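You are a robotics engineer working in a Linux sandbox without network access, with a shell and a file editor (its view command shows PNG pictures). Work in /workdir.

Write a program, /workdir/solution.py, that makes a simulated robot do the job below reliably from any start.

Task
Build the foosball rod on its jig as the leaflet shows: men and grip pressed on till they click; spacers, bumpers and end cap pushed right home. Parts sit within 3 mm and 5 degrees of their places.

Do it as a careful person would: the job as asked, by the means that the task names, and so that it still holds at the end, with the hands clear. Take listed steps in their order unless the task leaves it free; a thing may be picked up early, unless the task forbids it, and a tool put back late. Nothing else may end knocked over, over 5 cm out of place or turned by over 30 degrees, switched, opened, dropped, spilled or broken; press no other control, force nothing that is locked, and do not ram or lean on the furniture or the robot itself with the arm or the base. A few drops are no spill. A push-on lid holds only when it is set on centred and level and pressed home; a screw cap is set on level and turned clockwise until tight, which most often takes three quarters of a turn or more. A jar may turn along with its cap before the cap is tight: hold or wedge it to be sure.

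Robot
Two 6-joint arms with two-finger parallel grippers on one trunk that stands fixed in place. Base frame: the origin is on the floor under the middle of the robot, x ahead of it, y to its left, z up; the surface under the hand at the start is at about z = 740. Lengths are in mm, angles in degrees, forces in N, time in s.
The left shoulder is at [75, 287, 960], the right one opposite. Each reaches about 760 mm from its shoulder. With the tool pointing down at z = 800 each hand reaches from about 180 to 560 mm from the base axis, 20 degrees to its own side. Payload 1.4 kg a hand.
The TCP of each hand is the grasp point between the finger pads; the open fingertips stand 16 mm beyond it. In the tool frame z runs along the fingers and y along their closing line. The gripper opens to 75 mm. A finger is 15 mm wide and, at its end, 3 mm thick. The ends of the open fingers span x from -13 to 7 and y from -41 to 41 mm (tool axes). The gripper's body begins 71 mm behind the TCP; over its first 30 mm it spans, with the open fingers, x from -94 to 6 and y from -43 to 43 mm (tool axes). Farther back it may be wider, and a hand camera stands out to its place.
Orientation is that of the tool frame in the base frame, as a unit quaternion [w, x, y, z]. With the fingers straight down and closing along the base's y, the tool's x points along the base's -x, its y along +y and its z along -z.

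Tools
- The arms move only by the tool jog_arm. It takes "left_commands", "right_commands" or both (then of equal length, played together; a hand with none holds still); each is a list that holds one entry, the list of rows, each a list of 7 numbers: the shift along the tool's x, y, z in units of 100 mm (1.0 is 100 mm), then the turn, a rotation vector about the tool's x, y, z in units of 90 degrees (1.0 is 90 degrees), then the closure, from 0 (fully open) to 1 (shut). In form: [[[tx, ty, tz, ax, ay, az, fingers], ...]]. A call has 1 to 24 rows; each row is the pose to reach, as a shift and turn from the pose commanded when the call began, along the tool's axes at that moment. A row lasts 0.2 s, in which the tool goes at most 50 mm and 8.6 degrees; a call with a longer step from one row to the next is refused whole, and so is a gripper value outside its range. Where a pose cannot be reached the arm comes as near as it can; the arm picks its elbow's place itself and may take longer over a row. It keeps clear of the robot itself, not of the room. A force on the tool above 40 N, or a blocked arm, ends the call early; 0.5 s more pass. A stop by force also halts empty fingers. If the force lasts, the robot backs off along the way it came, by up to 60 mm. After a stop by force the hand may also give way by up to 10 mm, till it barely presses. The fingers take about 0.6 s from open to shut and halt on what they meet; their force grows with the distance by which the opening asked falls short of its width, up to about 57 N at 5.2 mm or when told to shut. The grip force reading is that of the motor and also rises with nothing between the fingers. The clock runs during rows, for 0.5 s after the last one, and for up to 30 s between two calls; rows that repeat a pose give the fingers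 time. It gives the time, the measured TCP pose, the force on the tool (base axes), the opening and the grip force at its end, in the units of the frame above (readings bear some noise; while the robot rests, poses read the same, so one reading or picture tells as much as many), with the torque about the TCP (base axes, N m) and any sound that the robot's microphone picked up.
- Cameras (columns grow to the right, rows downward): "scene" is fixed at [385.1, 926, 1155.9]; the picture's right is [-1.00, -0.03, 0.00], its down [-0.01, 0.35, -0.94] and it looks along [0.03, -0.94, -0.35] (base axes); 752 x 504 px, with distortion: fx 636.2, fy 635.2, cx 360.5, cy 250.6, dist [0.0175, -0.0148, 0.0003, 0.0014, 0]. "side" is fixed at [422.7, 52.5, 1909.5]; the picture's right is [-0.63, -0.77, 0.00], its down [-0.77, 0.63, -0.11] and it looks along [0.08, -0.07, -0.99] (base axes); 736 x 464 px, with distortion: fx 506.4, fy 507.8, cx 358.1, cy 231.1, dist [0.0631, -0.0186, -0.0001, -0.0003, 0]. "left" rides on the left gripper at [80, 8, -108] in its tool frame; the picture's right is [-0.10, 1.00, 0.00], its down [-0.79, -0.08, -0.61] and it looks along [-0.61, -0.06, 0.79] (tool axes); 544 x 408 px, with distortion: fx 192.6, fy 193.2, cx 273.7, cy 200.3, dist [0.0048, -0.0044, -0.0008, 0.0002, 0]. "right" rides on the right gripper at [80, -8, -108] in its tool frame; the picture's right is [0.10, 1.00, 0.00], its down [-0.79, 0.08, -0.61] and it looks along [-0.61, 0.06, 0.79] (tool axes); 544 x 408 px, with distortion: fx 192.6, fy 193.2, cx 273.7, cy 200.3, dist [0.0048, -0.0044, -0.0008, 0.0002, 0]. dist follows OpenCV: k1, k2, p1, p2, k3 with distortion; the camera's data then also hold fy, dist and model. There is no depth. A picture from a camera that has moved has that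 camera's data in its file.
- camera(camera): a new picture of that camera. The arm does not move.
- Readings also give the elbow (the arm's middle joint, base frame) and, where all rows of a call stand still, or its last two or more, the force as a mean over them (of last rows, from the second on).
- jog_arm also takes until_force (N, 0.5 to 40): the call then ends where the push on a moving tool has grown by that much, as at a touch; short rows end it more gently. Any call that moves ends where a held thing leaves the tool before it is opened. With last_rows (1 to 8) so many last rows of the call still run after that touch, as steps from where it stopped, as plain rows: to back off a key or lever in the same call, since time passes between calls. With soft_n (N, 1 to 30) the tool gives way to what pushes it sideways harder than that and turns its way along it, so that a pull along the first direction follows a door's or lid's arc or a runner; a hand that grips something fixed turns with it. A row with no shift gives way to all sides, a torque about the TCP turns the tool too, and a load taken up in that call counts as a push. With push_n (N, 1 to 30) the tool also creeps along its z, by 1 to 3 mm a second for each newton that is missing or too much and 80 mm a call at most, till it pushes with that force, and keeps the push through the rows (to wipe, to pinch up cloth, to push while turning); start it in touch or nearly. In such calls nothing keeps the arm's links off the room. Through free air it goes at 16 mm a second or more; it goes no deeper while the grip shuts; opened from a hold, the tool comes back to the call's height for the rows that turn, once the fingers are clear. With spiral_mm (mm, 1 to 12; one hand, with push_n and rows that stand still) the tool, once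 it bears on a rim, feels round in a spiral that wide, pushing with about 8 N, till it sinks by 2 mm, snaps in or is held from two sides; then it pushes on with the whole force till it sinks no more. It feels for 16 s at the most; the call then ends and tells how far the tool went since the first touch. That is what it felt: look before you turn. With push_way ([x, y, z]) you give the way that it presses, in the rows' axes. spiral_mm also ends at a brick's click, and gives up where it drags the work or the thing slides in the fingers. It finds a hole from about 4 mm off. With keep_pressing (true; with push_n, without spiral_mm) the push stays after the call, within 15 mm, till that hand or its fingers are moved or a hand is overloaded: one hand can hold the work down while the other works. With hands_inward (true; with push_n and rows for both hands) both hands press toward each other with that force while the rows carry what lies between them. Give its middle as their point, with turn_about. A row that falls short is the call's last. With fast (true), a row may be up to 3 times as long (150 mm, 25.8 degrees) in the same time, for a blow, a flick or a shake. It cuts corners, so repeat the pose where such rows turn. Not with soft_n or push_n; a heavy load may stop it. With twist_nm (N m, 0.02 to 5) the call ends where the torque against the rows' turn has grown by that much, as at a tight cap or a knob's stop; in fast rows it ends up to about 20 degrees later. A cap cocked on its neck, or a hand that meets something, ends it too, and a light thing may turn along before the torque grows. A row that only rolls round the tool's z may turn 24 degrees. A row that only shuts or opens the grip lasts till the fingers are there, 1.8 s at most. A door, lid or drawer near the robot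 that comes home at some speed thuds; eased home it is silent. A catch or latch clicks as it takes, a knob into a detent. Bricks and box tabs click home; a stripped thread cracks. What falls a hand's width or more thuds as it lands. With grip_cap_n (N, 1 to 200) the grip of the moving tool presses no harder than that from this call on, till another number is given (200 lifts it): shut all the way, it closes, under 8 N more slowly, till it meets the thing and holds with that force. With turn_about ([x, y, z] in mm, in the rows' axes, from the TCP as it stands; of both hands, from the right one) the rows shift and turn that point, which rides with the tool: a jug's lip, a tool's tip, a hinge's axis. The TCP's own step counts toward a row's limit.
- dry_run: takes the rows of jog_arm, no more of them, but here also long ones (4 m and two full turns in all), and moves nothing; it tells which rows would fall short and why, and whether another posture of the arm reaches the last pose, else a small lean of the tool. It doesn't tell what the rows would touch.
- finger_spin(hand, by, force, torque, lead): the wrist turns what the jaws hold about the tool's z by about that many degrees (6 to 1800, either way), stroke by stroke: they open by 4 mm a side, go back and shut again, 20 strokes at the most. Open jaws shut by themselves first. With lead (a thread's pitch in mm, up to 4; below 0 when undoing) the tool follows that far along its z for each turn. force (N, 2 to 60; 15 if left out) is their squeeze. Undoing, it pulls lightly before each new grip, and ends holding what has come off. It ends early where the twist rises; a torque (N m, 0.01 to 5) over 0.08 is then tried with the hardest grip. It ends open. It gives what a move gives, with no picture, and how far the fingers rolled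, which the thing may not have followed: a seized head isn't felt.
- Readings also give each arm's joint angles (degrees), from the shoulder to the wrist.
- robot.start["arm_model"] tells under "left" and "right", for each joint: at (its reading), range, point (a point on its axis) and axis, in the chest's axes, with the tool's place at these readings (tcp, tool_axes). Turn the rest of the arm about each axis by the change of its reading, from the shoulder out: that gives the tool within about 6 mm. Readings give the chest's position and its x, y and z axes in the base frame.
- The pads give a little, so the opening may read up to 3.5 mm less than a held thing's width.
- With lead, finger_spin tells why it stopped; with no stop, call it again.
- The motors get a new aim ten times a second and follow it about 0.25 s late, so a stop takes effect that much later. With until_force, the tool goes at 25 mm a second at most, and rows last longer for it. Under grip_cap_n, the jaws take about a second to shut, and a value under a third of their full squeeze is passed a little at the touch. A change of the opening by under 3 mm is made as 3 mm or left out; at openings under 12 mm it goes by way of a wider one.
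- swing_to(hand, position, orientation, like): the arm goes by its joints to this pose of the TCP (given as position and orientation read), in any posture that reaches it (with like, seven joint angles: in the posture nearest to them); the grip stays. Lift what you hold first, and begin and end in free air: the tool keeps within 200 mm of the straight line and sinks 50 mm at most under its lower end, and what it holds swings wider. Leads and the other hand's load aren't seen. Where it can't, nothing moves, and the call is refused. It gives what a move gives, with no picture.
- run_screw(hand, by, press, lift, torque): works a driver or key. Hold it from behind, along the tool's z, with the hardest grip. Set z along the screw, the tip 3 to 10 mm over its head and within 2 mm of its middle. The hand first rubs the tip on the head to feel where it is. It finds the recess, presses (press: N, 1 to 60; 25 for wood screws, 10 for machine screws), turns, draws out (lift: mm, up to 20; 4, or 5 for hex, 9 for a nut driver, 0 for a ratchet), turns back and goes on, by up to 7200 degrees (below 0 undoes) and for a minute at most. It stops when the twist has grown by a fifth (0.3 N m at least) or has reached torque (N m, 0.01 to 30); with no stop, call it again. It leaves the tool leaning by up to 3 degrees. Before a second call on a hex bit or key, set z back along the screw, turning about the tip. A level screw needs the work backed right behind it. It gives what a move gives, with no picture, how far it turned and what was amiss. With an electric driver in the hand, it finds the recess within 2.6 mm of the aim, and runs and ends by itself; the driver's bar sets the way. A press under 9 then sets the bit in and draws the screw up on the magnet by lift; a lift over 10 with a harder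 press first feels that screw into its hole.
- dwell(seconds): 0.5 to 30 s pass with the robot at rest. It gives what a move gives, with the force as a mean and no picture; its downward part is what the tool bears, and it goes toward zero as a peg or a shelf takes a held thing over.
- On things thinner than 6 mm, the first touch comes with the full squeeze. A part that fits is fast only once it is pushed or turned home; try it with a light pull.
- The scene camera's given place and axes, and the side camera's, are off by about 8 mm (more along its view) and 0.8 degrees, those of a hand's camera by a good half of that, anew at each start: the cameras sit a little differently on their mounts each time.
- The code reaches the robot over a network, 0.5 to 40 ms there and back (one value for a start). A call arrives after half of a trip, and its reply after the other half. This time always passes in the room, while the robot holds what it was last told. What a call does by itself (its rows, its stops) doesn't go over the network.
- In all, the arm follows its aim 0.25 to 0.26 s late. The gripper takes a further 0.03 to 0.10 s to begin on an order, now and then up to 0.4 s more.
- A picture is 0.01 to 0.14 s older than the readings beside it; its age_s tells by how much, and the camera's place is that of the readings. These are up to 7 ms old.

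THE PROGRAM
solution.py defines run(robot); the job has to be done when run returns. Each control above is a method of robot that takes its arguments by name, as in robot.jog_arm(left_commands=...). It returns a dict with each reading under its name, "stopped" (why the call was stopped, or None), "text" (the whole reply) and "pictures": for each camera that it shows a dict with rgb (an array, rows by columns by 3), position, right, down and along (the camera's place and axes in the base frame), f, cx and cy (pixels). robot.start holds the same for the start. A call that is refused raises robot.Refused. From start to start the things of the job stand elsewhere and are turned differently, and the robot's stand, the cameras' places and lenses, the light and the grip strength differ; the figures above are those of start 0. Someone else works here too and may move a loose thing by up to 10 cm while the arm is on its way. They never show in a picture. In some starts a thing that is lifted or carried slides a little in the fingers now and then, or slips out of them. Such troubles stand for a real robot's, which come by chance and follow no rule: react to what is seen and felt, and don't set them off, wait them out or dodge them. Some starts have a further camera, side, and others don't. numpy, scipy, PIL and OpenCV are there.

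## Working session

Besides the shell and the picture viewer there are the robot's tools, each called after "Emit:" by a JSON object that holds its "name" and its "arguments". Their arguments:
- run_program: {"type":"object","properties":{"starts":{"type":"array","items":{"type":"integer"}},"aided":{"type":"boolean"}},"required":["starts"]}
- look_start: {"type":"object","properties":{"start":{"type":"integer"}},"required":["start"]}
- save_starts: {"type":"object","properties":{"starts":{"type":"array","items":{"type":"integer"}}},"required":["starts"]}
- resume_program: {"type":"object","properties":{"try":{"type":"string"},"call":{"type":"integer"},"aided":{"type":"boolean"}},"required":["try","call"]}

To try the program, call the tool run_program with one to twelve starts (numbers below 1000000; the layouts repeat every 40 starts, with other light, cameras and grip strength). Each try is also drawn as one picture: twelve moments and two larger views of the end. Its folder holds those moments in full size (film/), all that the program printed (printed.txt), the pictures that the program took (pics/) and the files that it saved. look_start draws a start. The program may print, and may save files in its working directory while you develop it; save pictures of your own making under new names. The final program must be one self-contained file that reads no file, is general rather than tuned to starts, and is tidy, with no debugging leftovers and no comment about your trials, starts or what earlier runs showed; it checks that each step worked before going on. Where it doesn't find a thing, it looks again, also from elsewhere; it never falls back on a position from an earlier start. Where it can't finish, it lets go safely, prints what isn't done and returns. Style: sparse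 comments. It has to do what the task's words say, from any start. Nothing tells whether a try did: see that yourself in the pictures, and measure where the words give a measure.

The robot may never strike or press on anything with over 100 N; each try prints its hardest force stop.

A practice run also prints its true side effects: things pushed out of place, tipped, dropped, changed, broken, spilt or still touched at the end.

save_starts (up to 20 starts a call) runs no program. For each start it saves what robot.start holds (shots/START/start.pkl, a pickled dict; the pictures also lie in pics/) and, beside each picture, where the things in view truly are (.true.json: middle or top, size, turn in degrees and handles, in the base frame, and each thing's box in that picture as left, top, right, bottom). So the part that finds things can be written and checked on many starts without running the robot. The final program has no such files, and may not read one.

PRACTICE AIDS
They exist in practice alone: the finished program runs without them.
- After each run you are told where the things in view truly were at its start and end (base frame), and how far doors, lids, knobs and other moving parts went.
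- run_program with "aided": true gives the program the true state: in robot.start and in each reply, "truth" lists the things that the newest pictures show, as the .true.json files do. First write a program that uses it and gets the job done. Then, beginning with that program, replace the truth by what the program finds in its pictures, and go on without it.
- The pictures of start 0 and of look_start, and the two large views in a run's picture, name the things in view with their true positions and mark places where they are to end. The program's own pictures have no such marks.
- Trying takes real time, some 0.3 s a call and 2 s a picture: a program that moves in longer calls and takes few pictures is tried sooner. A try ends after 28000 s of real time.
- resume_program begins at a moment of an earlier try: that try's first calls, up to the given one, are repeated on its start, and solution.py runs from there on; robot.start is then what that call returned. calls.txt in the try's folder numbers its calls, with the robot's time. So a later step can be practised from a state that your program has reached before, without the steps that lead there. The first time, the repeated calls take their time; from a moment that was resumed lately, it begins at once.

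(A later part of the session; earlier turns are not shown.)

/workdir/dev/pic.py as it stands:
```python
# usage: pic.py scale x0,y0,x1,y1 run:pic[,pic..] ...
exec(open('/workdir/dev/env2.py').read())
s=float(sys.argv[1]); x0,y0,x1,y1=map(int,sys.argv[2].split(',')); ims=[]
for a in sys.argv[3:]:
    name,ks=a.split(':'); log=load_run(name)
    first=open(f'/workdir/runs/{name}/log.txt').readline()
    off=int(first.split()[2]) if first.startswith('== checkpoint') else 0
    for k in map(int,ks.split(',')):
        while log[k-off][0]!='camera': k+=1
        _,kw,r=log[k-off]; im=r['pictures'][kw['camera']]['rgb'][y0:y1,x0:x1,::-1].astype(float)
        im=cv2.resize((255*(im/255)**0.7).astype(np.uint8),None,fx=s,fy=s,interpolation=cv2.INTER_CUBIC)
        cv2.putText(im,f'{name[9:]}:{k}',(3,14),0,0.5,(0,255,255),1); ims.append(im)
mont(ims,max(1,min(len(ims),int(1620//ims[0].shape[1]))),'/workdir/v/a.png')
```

View /workdir/v/a.png

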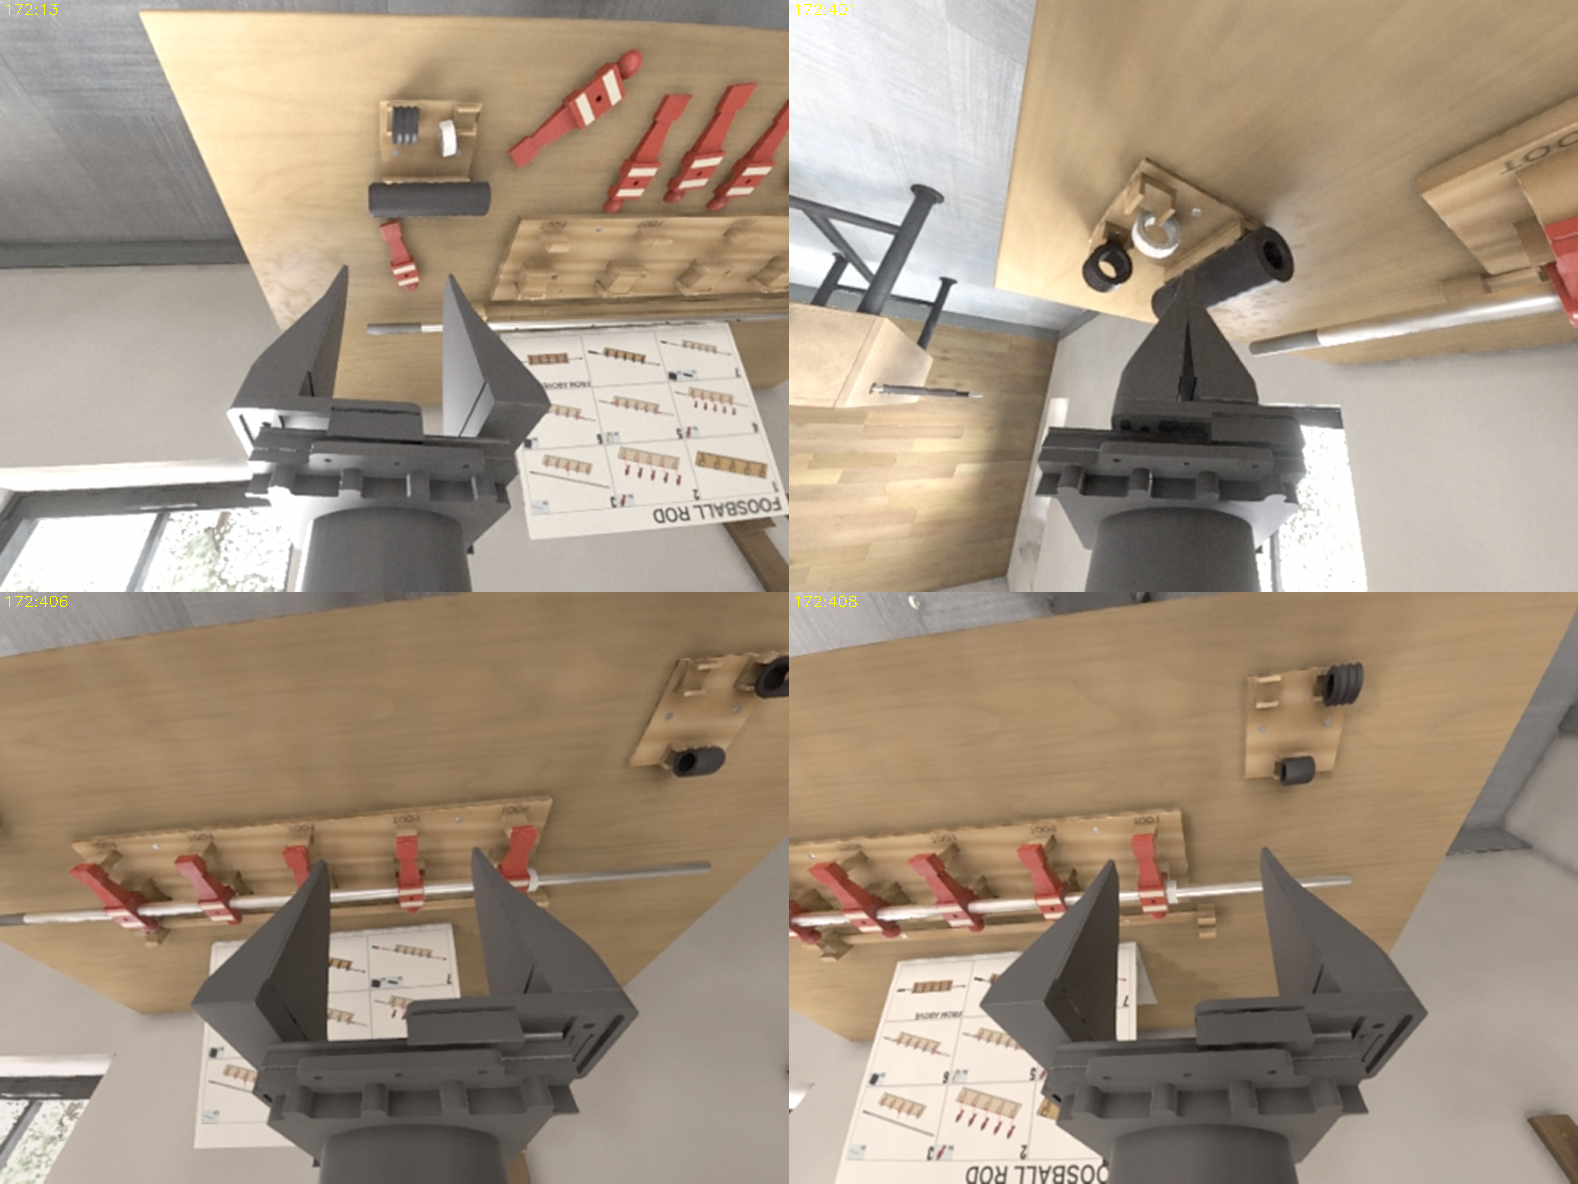

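```bash
cd /workdir; ls -d runs/*_start12 runs/*_start52 runs/*_start132 runs/*_start33 runs/*_start73 2>/dev/null; for d in $(ls -d runs/*_start52 runs/*_start132 runs/*_start73 runs/03*_start33 2>/dev/null); do echo == $d; grep -h "^shove\|^restage\|Trouble\|Not done\|stage at" $d/log.txt | cut -c1-170; done; OMP_NUM_THREADS=1 python3 dev/c1.py -v 0 12 33 | cut -c1-200 | grep -v "^plain\|^striped"
```

```text
runs/020_start12
runs/026_start33
runs/027_start52
runs/027_start73
runs/030_start73
runs/034_start132
== runs/027_start52
restage striped at [  -7. -409.    0.] right grasp 3 cost 0.7
    stage at [-135. -220.    0.] [0. 0. 0.] 0.48881247106313774
restage striped at [-202. -252.    1.] right grasp 31 cost 1.1
    stage at [-150.  -20.    0.] [  0.   0. -45.] 0.9093965650336195
shove spacer at [-172. -380.   17.] [-160. -373.    0.] [-0.9 -0.5  0. ] 25 right [-28. -16.   0.   0.   0.   0.] 1.2
Trouble with the right grip: the hand doesn't get where it should.
    stage at [-121.  -395.    30.6] [-70. -70. -68.] 0.24731746340598673
== runs/027_start73
Trouble with the plain shells: a plain shell isn't down in its nest.
restage plain at [-161.  323.   14.] left grasp 30 cost 1.7
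    stage at [-150.  300.   14.] [0. 0. 0.] 1.079148803331953
restage plain at [-31. 453.  13.] left grasp 37 cost 4.8
    stage at [-150.  180.   14.] [ 0.  0. 75.] 3.8856549542536754
shove striped at [  10. -385.   -1.] [  27. -378.    0.] [-1.  0.  0.] 75 right [-95.   0.   3.  -0.  24.   0.] 4.0
restage striped at [-193. -183.    2.] right grasp 29 cost 2.5
    stage at [-150.  -40.    0.] [  0.   0. -45.] 1.762880335927023
shove striped at [ -58. -389.   -0.] [ -62. -439.    0.] [0.9 0.5 0. ] 50 right [47. 30. -1. -8. -8.  0.] 2.5
restage striped at [ -41. -375.   -0.] right grasp 37 cost 8.0
    stage at [-150.    0.    0.] [  0.   0. -75.] 4.5004885688963725
restage bumper at [-154.  402.   17.] left grasp 1304 cost 3.2
    stage at [-185.  420.   29.] [ -38. -104. -104.] 0.11415689258273899
== runs/030_start73
Not done: []
== runs/034_start132
Trouble with the plain shells: the plain shell isn't where it was expected.
restage striped at [  -7. -409.    0.] right grasp 3 cost 0.8
    stage at [-135. -220.    0.] [0. 0. 0.] 0.5115825199705368
restage striped at [-202. -253.    1.] right grasp 31 cost 1.1
    stage at [-150.   20.    0.] [  0.   0. -45.] 0.8785082040261855
shove spacer at [-172. -380.   17.] [-160. -373.    0.] [-0.9 -0.5  0. ] 25 right [-28. -16.   0.   0.   0.   0.] 1.3
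Trouble with the right bumper: the bumper isn't where it was expected.
restage bumper at [ -28. -525.   10.] right grasp 533 cost 1.6
    stage at [-185.  -365.    28.6] [ 69. -69.  69.] 0.1481614869800641
restage striped at [  -6. -410.    0.] right grasp 4 cost 0.8
    stage at [-135. -220.    0.] [0. 0. 0.] 0.5224419115585817
rod grasp left [np.float64(330.0), np.float64(25.0), np.float64(0.0), np.float64(1.0), np.float64(1.31749466210595)]
rod grasp right [np.float64(180.0), np.float64(20.0), np.float64(0.0), np.float64(1.0), np.float64(0.9518917972210159)]
restage striped at [-202. -254.    0.] right grasp 31 cost 1.1
    stage at [-150.    0.    0.] [  0.   0. -45.] 0.8625789880279162
spacer at [-185.  365.   29.] [-0. -1. -0.] left grasp 61 cost 0.8
shove spacer at [-172. -380.   18.] [-160. -373.    0.] [-0.9 -0.5  0. ] 25 right [-28. -16.   0.   0.   0.   0.] 1.3
spacer at [-194. -392.   18.] [-0.22  0.97  0.  ] right grasp 301 cost 0.9
bumper at [-185.  420.   29.] [-0. -1. -0.] left grasp 13 cost 0.8
bumper at [-185. -420.   29.] [0. 1. 0.] right grasp 107 cost 1.0
cap at [-121.  395.   28.] [-0. -1. -0.] left grasp 13 cost 0.8
grip at [-121. -395.   31.] [0. 1. 0.] right grasp 202 cost 2.3
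rod grasp left [np.float64(330.0), np.float64(10.0), np.float64(0.0), np.float64(1.0), np.float64(1.1004085108385553)]
rod grasp right [np.float64(180.0), np.float64(10.0), np.float64(0.0), np.float64(1.0), np.float64(0.693446396919717)]
rod grasp left [np.float64(330.0), np.float64(10.0), np.float64(0.0), np.float64(1.0), np.float64(1.1004085108385553)]
rod grasp right [np.float64(180.0), np.float64(10.0), np.float64(0.0), np.float64(1.0), np.float64(0.693446396919717)]
rod grasp left [np.float64(330.0), np.float64(10.0), np.float64(0.0), np.float64(1.0), np.float64(1.1004085108385553)]
rod grasp right [np.float64(180.0), np.float64(10.0), np.float64(0.0), np.float64(1.0), np.float64(0.693446396919717)]
rod grasp left [np.float64(330.0), np.float64(10.0), np.float64(0.0), np.float64(1.0), np.float64(1.1004085108385553)]
rod grasp right [np.float64(180.0), np.float64(10.0), np.float64(0.0), np.float64(1.0), np.float64(0.693446396919717)]
rod grasp left [np.float64(330.0), np.float64(10.0), np.float64(0.0), np.float64(1.0), np.float64(1.1004085108385553)]
rod grasp right [np.float64(180.0), np.float64(10.0), np.float64(0.0), np.float64(1.0), np.float64(0.693446396919717)]
rod grasp left [np.float64(330.0), np.float64(10.0), np.float64(0.0), np.float64(1.0), np.float64(1.1004085108385553)]
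rod grasp right [np.float64(180.0), np.float64(10.0), np.float64(0.0), np.float64(1.0), np.float64(0.693446396919717)]
rod grasp left [np.float64(330.0), np.float64(10.0), np.float64(0.0), np.float64(1.0), np.float64(1.1004085108385553)]
rod grasp right [np.float64(180.0), np.float64(10.0), np.float64(0.0), np.float64(1.0), np.float64(0.693446396919717)]
rod grasp left [np.float64(330.0), np.float64(10.0), np.float64(0.0), np.float64(1.0), np.float64(1.1004085108385553)]
rod grasp right [np.float64(180.0), np.float64(10.0), np.float64(0.0), np.float64(1.0), np.float64(0.693446396919717)]
rod grasp left [np.float64(330.0), np.float64(10.0), np.float64(0.0), np.float64(1.0), np.float64(1.1004085108385553)]
rod grasp right [np.float64(180.0), np.float64(10.0), np.float64(0.0), np.float64(1.0), np.float64(0.693446396919717)]
rod grasp left [np.float64(330.0), np.float64(10.0), np.float64(0.0), np.float64(1.0), np.float64(1.1004085108385553)]
rod grasp right [np.float64(180.0), np.float64(10.0), np.float64(0.0), np.float64(1.0), np.float64(0.693446396919717)]
rod grasp left [np.float64(330.0), np.float64(10.0), np.float64(0.0), np.float64(1.0), np.float64(1.1004085108385553)]
rod grasp right [np.float64(180.0), np.float64(10.0), np.float64(0.0), np.float64(1.0), np.float64(0.693446396919717)]
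rod grasp left [np.float64(330.0), np.float64(10.0), np.float64(0.0), np.float64(1.0), np.float64(1.1004085108385553)]
rod grasp right [np.float64(180.0), np.float64(10.0), np.float64(0.0), np.float64(1.0), np.float64(0.693446396919717)]
12 545 LOOP the last check 9s spare 50 n=20 stage=2+0 plr pll plr pll pll str~ str str str str str~ stl spl1 SHOVE spr1 spr bul1 bur1 cal1 grr3
restage plain at [-160.  323.   14.] left grasp 30 cost 1.7
    stage at [-150.  300.   14.] [0. 0. 0.] 1.0711507528974658
restage plain at [-31. 453.  14.] left grasp 37 cost 4.5
    stage at [-150.  200.   14.] [ 0.  0. 75.] 3.5539104058965743
shove striped at [  10. -386.    0.] [  26. -385.    0.] [-0.9  0.5  0. ] 75 right [-82.  50.   2.  -0.  18.   0.] 5.3
restage striped at [ -45. -364.    0.] right grasp 35 cost 5.8
    stage at [-145.22  101.28   14.66] [ 38. -29. -71.] 4.810525147272375
rod grasp left [np.float64(330.0), np.float64(65.0), np.float64(0.0), np.float64(1.0), np.float64(2.262737297840024)]
rod grasp right [np.float64(370.0), np.float64(65.0), np.float64(0.0), np.float64(-1.0), np.float64(2.8281459629335304)]
restage striped at [-193. -184.    0.] right grasp 29 cost 3.6
    stage at [-150.  -40.    0.] [  0.   0. -45.] 2.9309950134399108
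spacer at [-185.  365.   29.] [-0. -1. -0.] left grasp 13 cost 1.5
spacer at [-185. -370.   29.] [-0.12  0.99  0.  ] right grasp 107 cost 2.0
restage bumper at [-154.  402.   18.] left grasp 1305 cost 3.2
    stage at [-185.  420.   29.] [ -38. -104. -104.] 0.11477219752173184
bumper at [-185.  420.   29.] [0. 1. 0.] left grasp 50 cost 1.5
bumper at [-185. -420.   29.] [0. 1. 0.] right grasp 107 cost 2.1
cap at [-121.  395.   28.] [-0. -1. -0.] left grasp 109 cost 1.4
grip at [-121. -395.   31.] [0. 1. 0.] right grasp 58 cost 3.8
rod grasp left [np.float64(330.0), np.float64(45.0), np.float64(0.0), np.float64(1.0), np.float64(1.7431070940176565)]
rod grasp right [np.float64(180.0), np.float64(45.0), np.float64(-15.0), np.float64(1.0), np.float64(1.6049543924000427)]
rod grasp left [np.float64(330.0), np.float64(45.0), np.float64(0.0), np.float64(1.0), np.float64(1.7431070940176565)]
rod grasp right [np.float64(180.0), np.float64(45.0), np.float64(-15.0), np.float64(1.0), np.float64(1.6049543924000427)]
rod grasp left [np.float64(330.0), np.float64(45.0), np.float64(0.0), np.float64(1.0), np.float64(1.7431070940176565)]
rod grasp right [np.float64(180.0), np.float64(45.0), np.float64(-15.0), np.float64(1.0), np.float64(1.6049543924000427)]
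rod grasp left [np.float64(330.0), np.float64(45.0), np.float64(0.0), np.float64(1.0), np.float64(1.7431070940176565)]
rod grasp right [np.float64(180.0), np.float64(45.0), np.float64(-15.0), np.float64(1.0), np.float64(1.6049543924000427)]
rod grasp left [np.float64(330.0), np.float64(45.0), np.float64(0.0), np.float64(1.0), np.float64(1.7431070940176565)]
rod grasp right [np.float64(180.0), np.float64(45.0), np.float64(-15.0), np.float64(1.0), np.float64(1.6049543924000427)]
rod grasp left [np.float64(330.0), np.float64(45.0), np.float64(0.0), np.float64(1.0), np.float64(1.7431070940176565)]
rod grasp right [np.float64(180.0), np.float64(45.0), np.float64(-15.0), np.float64(1.0), np.float64(1.6049543924000427)]
rod grasp left [np.float64(330.0), np.float64(45.0), np.float64(0.0), np.float64(1.0), np.float64(1.7431070940176565)]
rod grasp right [np.float64(180.0), np.float64(45.0), np.float64(-15.0), np.float64(1.0), np.float64(1.6049543924000427)]
rod grasp left [np.float64(330.0), np.float64(45.0), np.float64(0.0), np.float64(1.0), np.float64(1.7431070940176565)]
rod grasp right [np.float64(180.0), np.float64(45.0), np.float64(-15.0), np.float64(1.0), np.float64(1.6049543924000427)]
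rod grasp left [np.float64(330.0), np.float64(45.0), np.float64(0.0), np.float64(1.0), np.float64(1.7431070940176565)]
rod grasp right [np.float64(180.0), np.float64(45.0), np.float64(-15.0), np.float64(1.0), np.float64(1.6049543924000427)]
rod grasp left [np.float64(330.0), np.float64(45.0), np.float64(0.0), np.float64(1.0), np.float64(1.7431070940176565)]
rod grasp right [np.float64(180.0), np.float64(45.0), np.float64(-15.0), np.float64(1.0), np.float64(1.6049543924000427)]
rod grasp left [np.float64(330.0), np.float64(45.0), np.float64(0.0), np.float64(1.0), np.float64(1.7431070940176565)]
rod grasp right [np.float64(180.0), np.float64(45.0), np.float64(-15.0), np.float64(1.0), np.float64(1.6049543924000427)]
33 695 LOOP the last check 10s spare 13 n=22 stage=4+1 plr plr pll pll~ pll pll~ plr SHOVE str^ str str stl str str~ stl spl1 spr2 bul~ bul1 bur2 cal2 grr4
```

```bash
cd /workdir; grep -n -v "^    travel\|^    settle\|look right\|look left\|   shell \[\|   tube \[" runs/036_start179/log.txt | cut -c1-250 | grep -A75 -m1 "rod grasp"
```

```text
433:rod grasp left [np.float64(330.0), np.float64(45.0), np.float64(0.0), np.float64(1.0), np.float64(1.7433838162743585)]
434:rod grasp right [np.float64(330.0), np.float64(55.0), np.float64(0.0), np.float64(1.0), np.float64(1.9020767472418598)]
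439:    rod 0.36 331 [ 0.6 -0.   0.3  0.   0.  -0. ] pins 0.0 -12.0 0.67 at [ 84.6  -0.  -17.1   0.    0.   -0. ]
442:    rod 0.30 399 [-0.5  0.  -1.1  0.  -0.   0. ] pins 0.0 -3.0 0.69 at [ 84.1  -0.  -18.2   0.   -0.   -0. ]
444:    gripped [(15.6, array([0.23, 0.19, 0.23])), (15.6, array([-0.15, -0.12,  0.44]))]
447:    rod 0.29 355 [ 0.5  0.  -0.3 -0.6 -0.  -1. ] pins 0.5 -15.0 0.66 at [ 0.7  0.6 31.8 -0.5 -0.3 -1.1]
451:    rod 0.29 359 [-0.7  0.  -0.7 -0.   0.  -0. ] pins 1.0 -6.0 0.70 at [-1.6  1.5  9.2  0.5 -0.3  1.3]
455:    rod 0.28 361 [-0.7  0.  -0.6 -0.   0.  -0. ] pins 1.0 -6.0 0.69 at [ 0.9 -0.3 10.4  0.  -0.2  0.2]
459:    rod 0.28 359 [-0.7  0.  -0.6  0.   0.  -0.1] pins 1.0 -6.0 0.69 at [ 0.8 -0.3 10.4  0.1 -0.3  0.1]
460:    drawn 4.6 [(array([-0.1,  3.8, -1.2]), array([ 0.58, -3.4 , -0.2 ])), (array([-1.8,  5.5, -1.1]), array([ 0.49, -1.4 , -0.4 ]))]
461:    drawn -4.6 [(array([-0.7, -5.7, -0.7]), array([ 1.62,  1.69, -0.69])), (array([-1.4, -3.4, -1.2]), array([ 0.64,  3.  , -1.89]))]
466:    rod 0.37 796 [ 9.4  0.  -4.   0.3 -0.   0.5] pins 29.5 -45.0 0.03 at [ 9.4  0.  -3.5  0.3 -0.   0.5]
467:Trouble with the rod: the rod isn't down in its place.
468:== checkpoint 313 t=461.3 cpu=53
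481:missing []
482:rod grasp left [np.float64(180.0), np.float64(30.0), np.float64(0.0), np.float64(1.0), np.float64(1.293038715586661)]
483:rod grasp right [np.float64(180.0), np.float64(35.0), np.float64(0.0), np.float64(1.0), np.float64(1.3819210261307504)]
488:    rod 0.41 282 [-3.9  0.  -2.8  0.1  0.  -0.2] pins -1.0 -18.0 0.37 at [ 5.5  0.  -6.3  0.4 -0.   0.3]
491:    rod 0.36 356 [ 1.   0.   0.4 -0.  -0.  -0. ] pins -1.0 -21.0 0.13 at [ 6.5  0.  -5.9  0.4 -0.   0.3]
493:    gripped [(15.0, array([-0.87,  0.43,  0.41])), (14.4, array([-1.58,  0.06,  1.86]))]
496:    rod 0.34 343 [ 1.  -0.  -0.8 -0.   0.  -0.1] pins 12.5 9.0 0.13 at [ 3.2 -0.2 34.1  0.3 -0.3  0.2]
500:    rod 0.33 338 [ 0.5  0.  -0.   0.  -0.  -0. ] pins 1.0 -24.0 0.12 at [ 0.5 -0.1 10.6  0.1 -0.3  0.3]
504:    rod 0.32 338 [ 0.5  0.   0.1  0.   0.  -0. ] pins 1.0 -24.0 0.12 at [ 0.3  0.  10.3  0.2 -0.2  0.2]
505:    drawn 9.9 [(array([ 2.7, 10. ,  0.1]), array([-0.21, -1.2 , -0.  ])), (array([ 0.3,  9.8, -0.3]), array([ 1.4 , -0.31, -0.99]))]
506:    drawn -9.6 [(array([ 1.7, -9.6,  0.5]), array([ 1.42,  0.29, -2.69])), (array([ 1.6, -9.6, -0.8]), array([-0.1,  0. , -0.7]))]
507:    drawn 8.6 [(array([ 3. ,  8.7, -0.4]), array([-0.3, -0.4, -0.3])), (array([ 1.1,  8.4, -0.9]), array([ 2.1 , -1.01, -1.19]))]
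508:    drawn -9.8 [(array([ 2. , -9.7,  0.5]), array([ 2.42,  0.58, -1.78])), (array([ 2.2, -9.9, -1. ]), array([ 0.21,  0.4 , -0.6 ]))]
509:    drawn 8.4 [(array([ 3.4,  8.7, -0.6]), array([ 0.49, -0.9 ,  0.3 ])), (array([ 1.3,  8. , -0.8]), array([ 2.71, -0.02, -1.58]))]
513:    rod 0.31 332 [ 0.2  0.  -0.2  0.   0.  -0.1] pins 13.5 15.0 0.10 at [ 0.2  0.9 10.8  0.2  8.   0. ]
514:    drawn 10.0 [(array([ 3. ,  9.9, -1.4]), array([ 0.6, -0.6, -0.7])), (array([ 1.3, 10. , -3. ]), array([ 0.82,  0.3 , -2.49]))]
515:    drawn -12.7 [(array([  2.1, -12.9,  -0.8]), array([ 1.71, -0.21, -1.09])), (array([  1.2, -12.4,  -1.7]), array([ 1.81,  0.89, -0.29]))]
516:    drawn 9.5 [(array([ 2.6,  9.4, -1.6]), array([-0.19,  0.4 , -0.6 ])), (array([ 1.3,  9.7, -3. ]), array([ 1.62, -0.71, -2.99]))]
517:    drawn -13.8 [(array([  2.1, -14.2,  -0.7]), array([ 2.21, -0.61, -2.29])), (array([  0.4, -13.5,  -2. ]), array([-2.4 , -0.18, -0.72]))]
518:    drawn 9.5 [(array([ 3.5,  9.5, -1.5]), array([ 1.5 , -0.21, -0.29])), (array([ 1.8,  9.6, -3. ]), array([ 2.81, -0.12, -1.78]))]
522:    rod 0.35 335 [ 0.8  0.   0.2  0.1  0.  -0. ] pins 12.0 6.0 0.13 at [ 0.6  0.1  9.7  0.1 -8.2 -0.1]
523:    drawn 8.0 [(array([2.6, 8.3, 0.9]), array([0.2, 0.1, 0.4])), (array([0.2, 7.8, 0.8]), array([ 1.91, -0.41, -1.99]))]
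524:    drawn -9.2 [(array([ 1.2, -9.1,  1.8]), array([ 1.71, -0.21, -1.39])), (array([ 2.4, -9.3, -0.1]), array([0.3, 0.8, 0.7]))]
525:    drawn 7.3 [(array([3.1, 7.6, 0.6]), array([ 1.  , -0.41, -0.19])), (array([1. , 7. , 0.5]), array([ 1.31,  0.29, -1.29]))]
526:    drawn -10.5 [(array([  0.5, -10.3,   2. ]), array([ 2.11,  0.59, -1.49])), (array([  2.9, -10.7,  -0. ]), array([ 0.51,  0.6 , -1.2 ]))]
527:    drawn 7.0 [(array([2.4, 7.2, 1.1]), array([ 1.68, -1.51,  0.81])), (array([1.1, 6.7, 1.2]), array([ 3.51, -0.33, -1.08]))]
531:    rod 0.33 333 [ 0.7  0.   0.2  0.1  0.  -0. ] pins 12.5 6.0 0.13 at [ 0.3  0.6 11.   0.3 -0.3  0.3]
535:    rod 0.36 334 [ 0.7  0.   0.3  0.1  0.  -0.1] pins 12.5 6.0 0.11 at [ 0.3  0.3 10.8  0.2 -0.2  0.2]
536:    drawn 9.4 [(array([2.7, 9.2, 0.5]), array([-1.4 , -0.59, -0.01])), (array([ 0.6,  9.5, -0. ]), array([ 1.41, -0.91, -1.79]))]
537:    drawn -11.5 [(array([  1.7, -11.8,   1.6]), array([ 1.62,  1.49, -1.69])), (array([  1.2, -11.3,  -0.2]), array([ 0.5, -0.5, -0.7]))]
538:    drawn 7.0 [(array([3.4, 6.9, 0.3]), array([ 0.39, -1.7 ,  0.  ])), (array([0.8, 7.2, 0. ]), array([ 2.  , -0.81, -1.59]))]
539:    drawn -12.5 [(array([  1.4, -12.8,   2. ]), array([ 1.23,  1.29, -2.39])), (array([  1.9, -12.3,  -0.5]), array([ 0.6, -0.1, -0.1]))]
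540:    drawn 7.3 [(array([3.2, 7.3, 0.4]), array([ 0.7, -0.4, -0.4])), (array([ 1.2,  7.3, -0.3]), array([ 2.01, -0.41, -1.79]))]
544:    rod 0.36 328 [ 0.1 -0.  -0.1  0.   0.  -0.1] pins -4.5 33.0 0.10 at [-1.  -1.7  8.6  0.3 15.5 -0.2]
548:    rod 0.34 332 [ 0.1 -0.  -0.1  0.   0.  -0.1] pins -5.0 33.0 0.16 at [ 1.2  0.1 12.5  0.4 15.2  0. ]
549:    drawn 15.5 [(array([ 1.1, 15.5, -0.6]), array([-1.9 ,  0.01, -0.51])), (array([ 1.6, 15.6, -2.6]), array([ 4.82,  0.67, -2.77]))]
550:    drawn -10.7 [(array([  1.9, -10.6,  -0.8]), array([ 5.61, -0.74, -1.66])), (array([  1.3, -10.7,  -2.5]), array([-1.69,  0.01, -1.51]))]
551:    drawn 14.5 [(array([ 0.6, 14.5,  0.2]), array([ 0.4, -0.9, -1. ])), (array([ 2. , 14.4, -4. ]), array([ 2.33,  0.59, -4.38]))]
552:    drawn -11.9 [(array([  1.8, -11.9,  -1.8]), array([ 0.42,  0.2 , -2.5 ])), (array([  1.4, -11.8,  -3.2]), array([-0.39,  0.4 , -0.6 ]))]
553:    drawn 13.5 [(array([ 1.1, 13.6, -0.1]), array([ 2.29, -1.02,  0.72])), (array([ 2.4, 13.4, -4.1]), array([ 2.52, -0.32, -2.88]))]
557:    rod 0.31 338 [ 0.7  0.   0.8  0.1 -0.  -0.1] pins -4.5 18.0 0.15 at [ -0.4   2.3  16.4  -1.  -16.4  -0.5]
561:    rod 0.28 339 [ 0.6  0.   0.6  0.1 -0.  -0. ] pins -4.0 18.0 0.12 at [ -1.2   2.   14.9  -1.  -15.8  -0.2]
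565:    rod 0.28 341 [ 0.6 -0.   0.5  0.  -0.  -0. ] pins -4.5 18.0 0.15 at [ -2.    0.4  14.   -1.  -15.6  -0.1]
566:    drawn 10.6 [(array([ 3.4, 11.7,  2.9]), array([-0.81, -0.09,  0.69])), (array([-3.2,  9.5,  6.8]), array([ 2.62,  0.28, -1.88]))]
567:    drawn -8.3 [(array([ 1.6, -7.3,  3.6]), array([ 3.72,  0.87, -1.87])), (array([-1.4, -9.4,  5.4]), array([-0.2,  1. ,  1.6]))]
568:    drawn 7.3 [(array([4.4, 8.4, 1.8]), array([ 0.69, -1.11,  0.4 ])), (array([-2.7,  6.1,  6. ]), array([ 1.61, -0.91, -2.09]))]
569:    drawn -7.6 [(array([ 2. , -6.7,  3.4]), array([ 4.61, -0.23, -1.77])), (array([-1.1, -8.5,  5.8]), array([-1.  ,  0.61,  0.49]))]
570:    drawn 6.5 [(array([4.1, 7.5, 2.1]), array([ 2.19, -0.72,  1.31])), (array([-2.7,  5.5,  6.1]), array([ 3.1 , -0.62, -0.78]))]
573:    rod 0.05 293 [-2.3  0.  -1.  -0.1 -0.   0.1] pins 6.0 -75.0 0.14 at [56.5 -3.2  1.9  6.9  3.7 -6. ]
574:  STOP stopped in row 1 (left hand): the arm was blocked (hand on something outside); the commanded pose is now the measured one
576:Trouble with the rod: the hand doesn't get where it should.
577:== checkpoint 451 t=735.5 cpu=63
590:missing []
591:rod grasp left [np.float64(180.0), np.float64(45.0), np.float64(0.0), np.float64(1.0), np.float64(1.7211161287159304)]
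592:rod grasp right [np.float64(180.0), np.float64(0.0), np.float64(-30.0), np.float64(1.0), np.float64(inf)]
593:Trouble with the rod: the rod is out of reach.
594:== checkpoint 473 t=769.8 cpu=65
607:missing []
608:rod grasp left [np.float64(180.0), np.float64(45.0), np.float64(0.0), np.float64(1.0), np.float64(1.7245743206237885)]
609:rod grasp right [np.float64(180.0), np.float64(0.0), np.float64(-30.0), np.float64(1.0), np.float64(inf)]
610:Trouble with the rod: the rod is out of reach.
611:== checkpoint 491 t=794.2 cpu=67
```

```bash
cd /workdir; sed -n 456,494p runs/036_start179/log.txt | cut -c1-200; sed -n 300,316p runs/036_start179/calls.txt; python3 dev/pic.py 1.45 0,0,544,408 036_start179:296,297,309,311
```

```text
    settle 2 [[-0.6, 0.8, -0.1], [-0.1, 0.7, -0.2]]
    [pic 300]    look left 0.53 900 [-0.1  0.1  0.  -0.  -0.   0. ] sd [0.07 0.07 0.11]
    [pic 301]    look right 0.43 693 [ 0.  -0.2  0.3  0.   0.   0. ] sd [0.11 0.07 0.13]
    rod 0.28 359 [-0.7  0.  -0.6  0.   0.  -0.1] pins 1.0 -6.0 0.69 at [ 0.8 -0.3 10.4  0.1 -0.3  0.1]
    drawn 4.6 [(array([-0.1,  3.8, -1.2]), array([ 0.58, -3.4 , -0.2 ])), (array([-1.8,  5.5, -1.1]), array([ 0.49, -1.4 , -0.4 ]))]
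    drawn -4.6 [(array([-0.7, -5.7, -0.7]), array([ 1.62,  1.69, -0.69])), (array([-1.4, -3.4, -1.2]), array([ 0.64,  3.  , -1.89]))]
    travel [ 0.1 -0.8  0.5  0.1 -0.1  0.2]
    [pic 310]    look left 0.46 900 [ 1.1 -1.6  0.2  0.1  0.2 -0.1] sd [0.16 0.13 0.11]
    travel [-0.6  1.2  0.4  0.  -0.1 -0. ]
    [pic 313]    look right 0.49 900 [ 1.3  0.5 -0.1 -0.1  0.4  0.1] sd [0.14 0.11 0.11]
    rod 0.37 796 [ 9.4  0.  -4.   0.3 -0.   0.5] pins 29.5 -45.0 0.03 at [ 9.4  0.  -3.5  0.3 -0.   0.5]
Trouble with the rod: the rod isn't down in its place.
== checkpoint 313 t=461.3 cpu=53
    travel [-0.3 -0.2 -0.   0.1 -0.1 -0.1]
    [pic 322]    look left 0.49 900 [ 0.1 -0.4 -0.5  0.   0.1 -0.1] sd [0.41 0.49 0.36]
    travel [-1.   0.4  0.3 -0.2 -0.   0.2]
    [pic 324]    look left 0.54 900 [ 0.1  0.5  0.1  0.1 -0.   0.1] sd [0.44 0.37 0.5 ]
    travel [ 0.5 -0.2 -0.1 -0.1 -0.1  0.1]
    [pic 326]    look left 0.52 900 [ 0.1 -0.2 -0.5  0.  -0.  -0. ] sd [0.47 0.38 0.65]
    travel [-1.4  1.7 -2.4 -0.1  0.1 -0.2]
    [pic 328]    look right 0.48 900 [ 0.3  0.6 -0.5 -0.   0.1  0.1] sd [0.42 0.48 0.34]
    travel [ 1.5  0.1  0.1 -0.1  0.2  0.2]
    [pic 330]    look right 0.46 900 [0.1 0.3 0.1 0.  0.  0. ] sd [0.43 0.38 0.52]
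    travel [-0.7  0.1  1.2 -0.4 -0.4 -0.2]
    [pic 332]    look right 0.47 900 [-0.1 -0.3 -0.1  0.1  0.1  0. ] sd [0.47 0.39 0.7 ]
missing []
rod grasp left [np.float64(180.0), np.float64(30.0), np.float64(0.0), np.float64(1.0), np.float64(1.293038715586661)]
rod grasp right [np.float64(180.0), np.float64(35.0), np.float64(0.0), np.float64(1.0), np.float64(1.3819210261307504)]
    travel [-0.   0.2 -1.6  0.1  0.  -0.2]
    travel [ 1.3  1.   1.6 -0.1 -0.1  0.2]
    [pic 335]    look left 0.55 900 [ 0.1 -0.8  0.6 -0.  -0.1 -0. ] sd [0.17 0.11 0.17]
    [pic 336]    look right 0.54 900 [ 0.6  1.5 -0.2  0.2  0.   0.1] sd [0.15 0.11 0.17]
    rod 0.41 282 [-3.9  0.  -2.8  0.1  0.  -0.2] pins -1.0 -18.0 0.37 at [ 5.5  0.  -6.3  0.4 -0.   0.3]
    [pic 338]    look left 0.53 900 [-0.2 -0.4 -0.1 -0.  -0.  -0. ] sd [0.11 0.07 0.13]
    [pic 339]    look right 0.57 900 [-0.5  0.5 -0.1  0.  -0.   0.1] sd [0.09 0.07 0.13]
    rod 0.36 356 [ 1.   0.   0.4 -0.  -0.  -0. ] pins -1.0 -21.0 0.13 at [ 6.5  0.  -5.9  0.4 -0.   0.3]
    settle 1 [[0.4, 0.5, 0.6], [-0.2, -0.8, 0.3]]
    gripped [(15.0, array([-0.87,  0.43,  0.41])), (14.4, array([-1.58,  0.06,  1.86]))]
    [pic 345]    look left 0.45 900 [ 0.5 -0.8  2.1 -0.1 -0.2 -0.1] sd [0.14 0.1  0.17]
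300 428.8 s camera
301 429.0 s camera
302 431.0 s jog_arm
303 436.4 s jog_arm
304 441.7 s jog_arm
305 443.6 s jog_arm
306 444.5 s jog_arm
307 445.6 s jog_arm
308 447.4 s jog_arm
309 452.3 s jog_arm
310 452.4 s camera
311 456.3 s jog_arm
312 461.3 s jog_arm
313 461.3 s camera
314 463.4 s jog_arm
315 464.1 s jog_arm
316 465.6 s jog_arm
```

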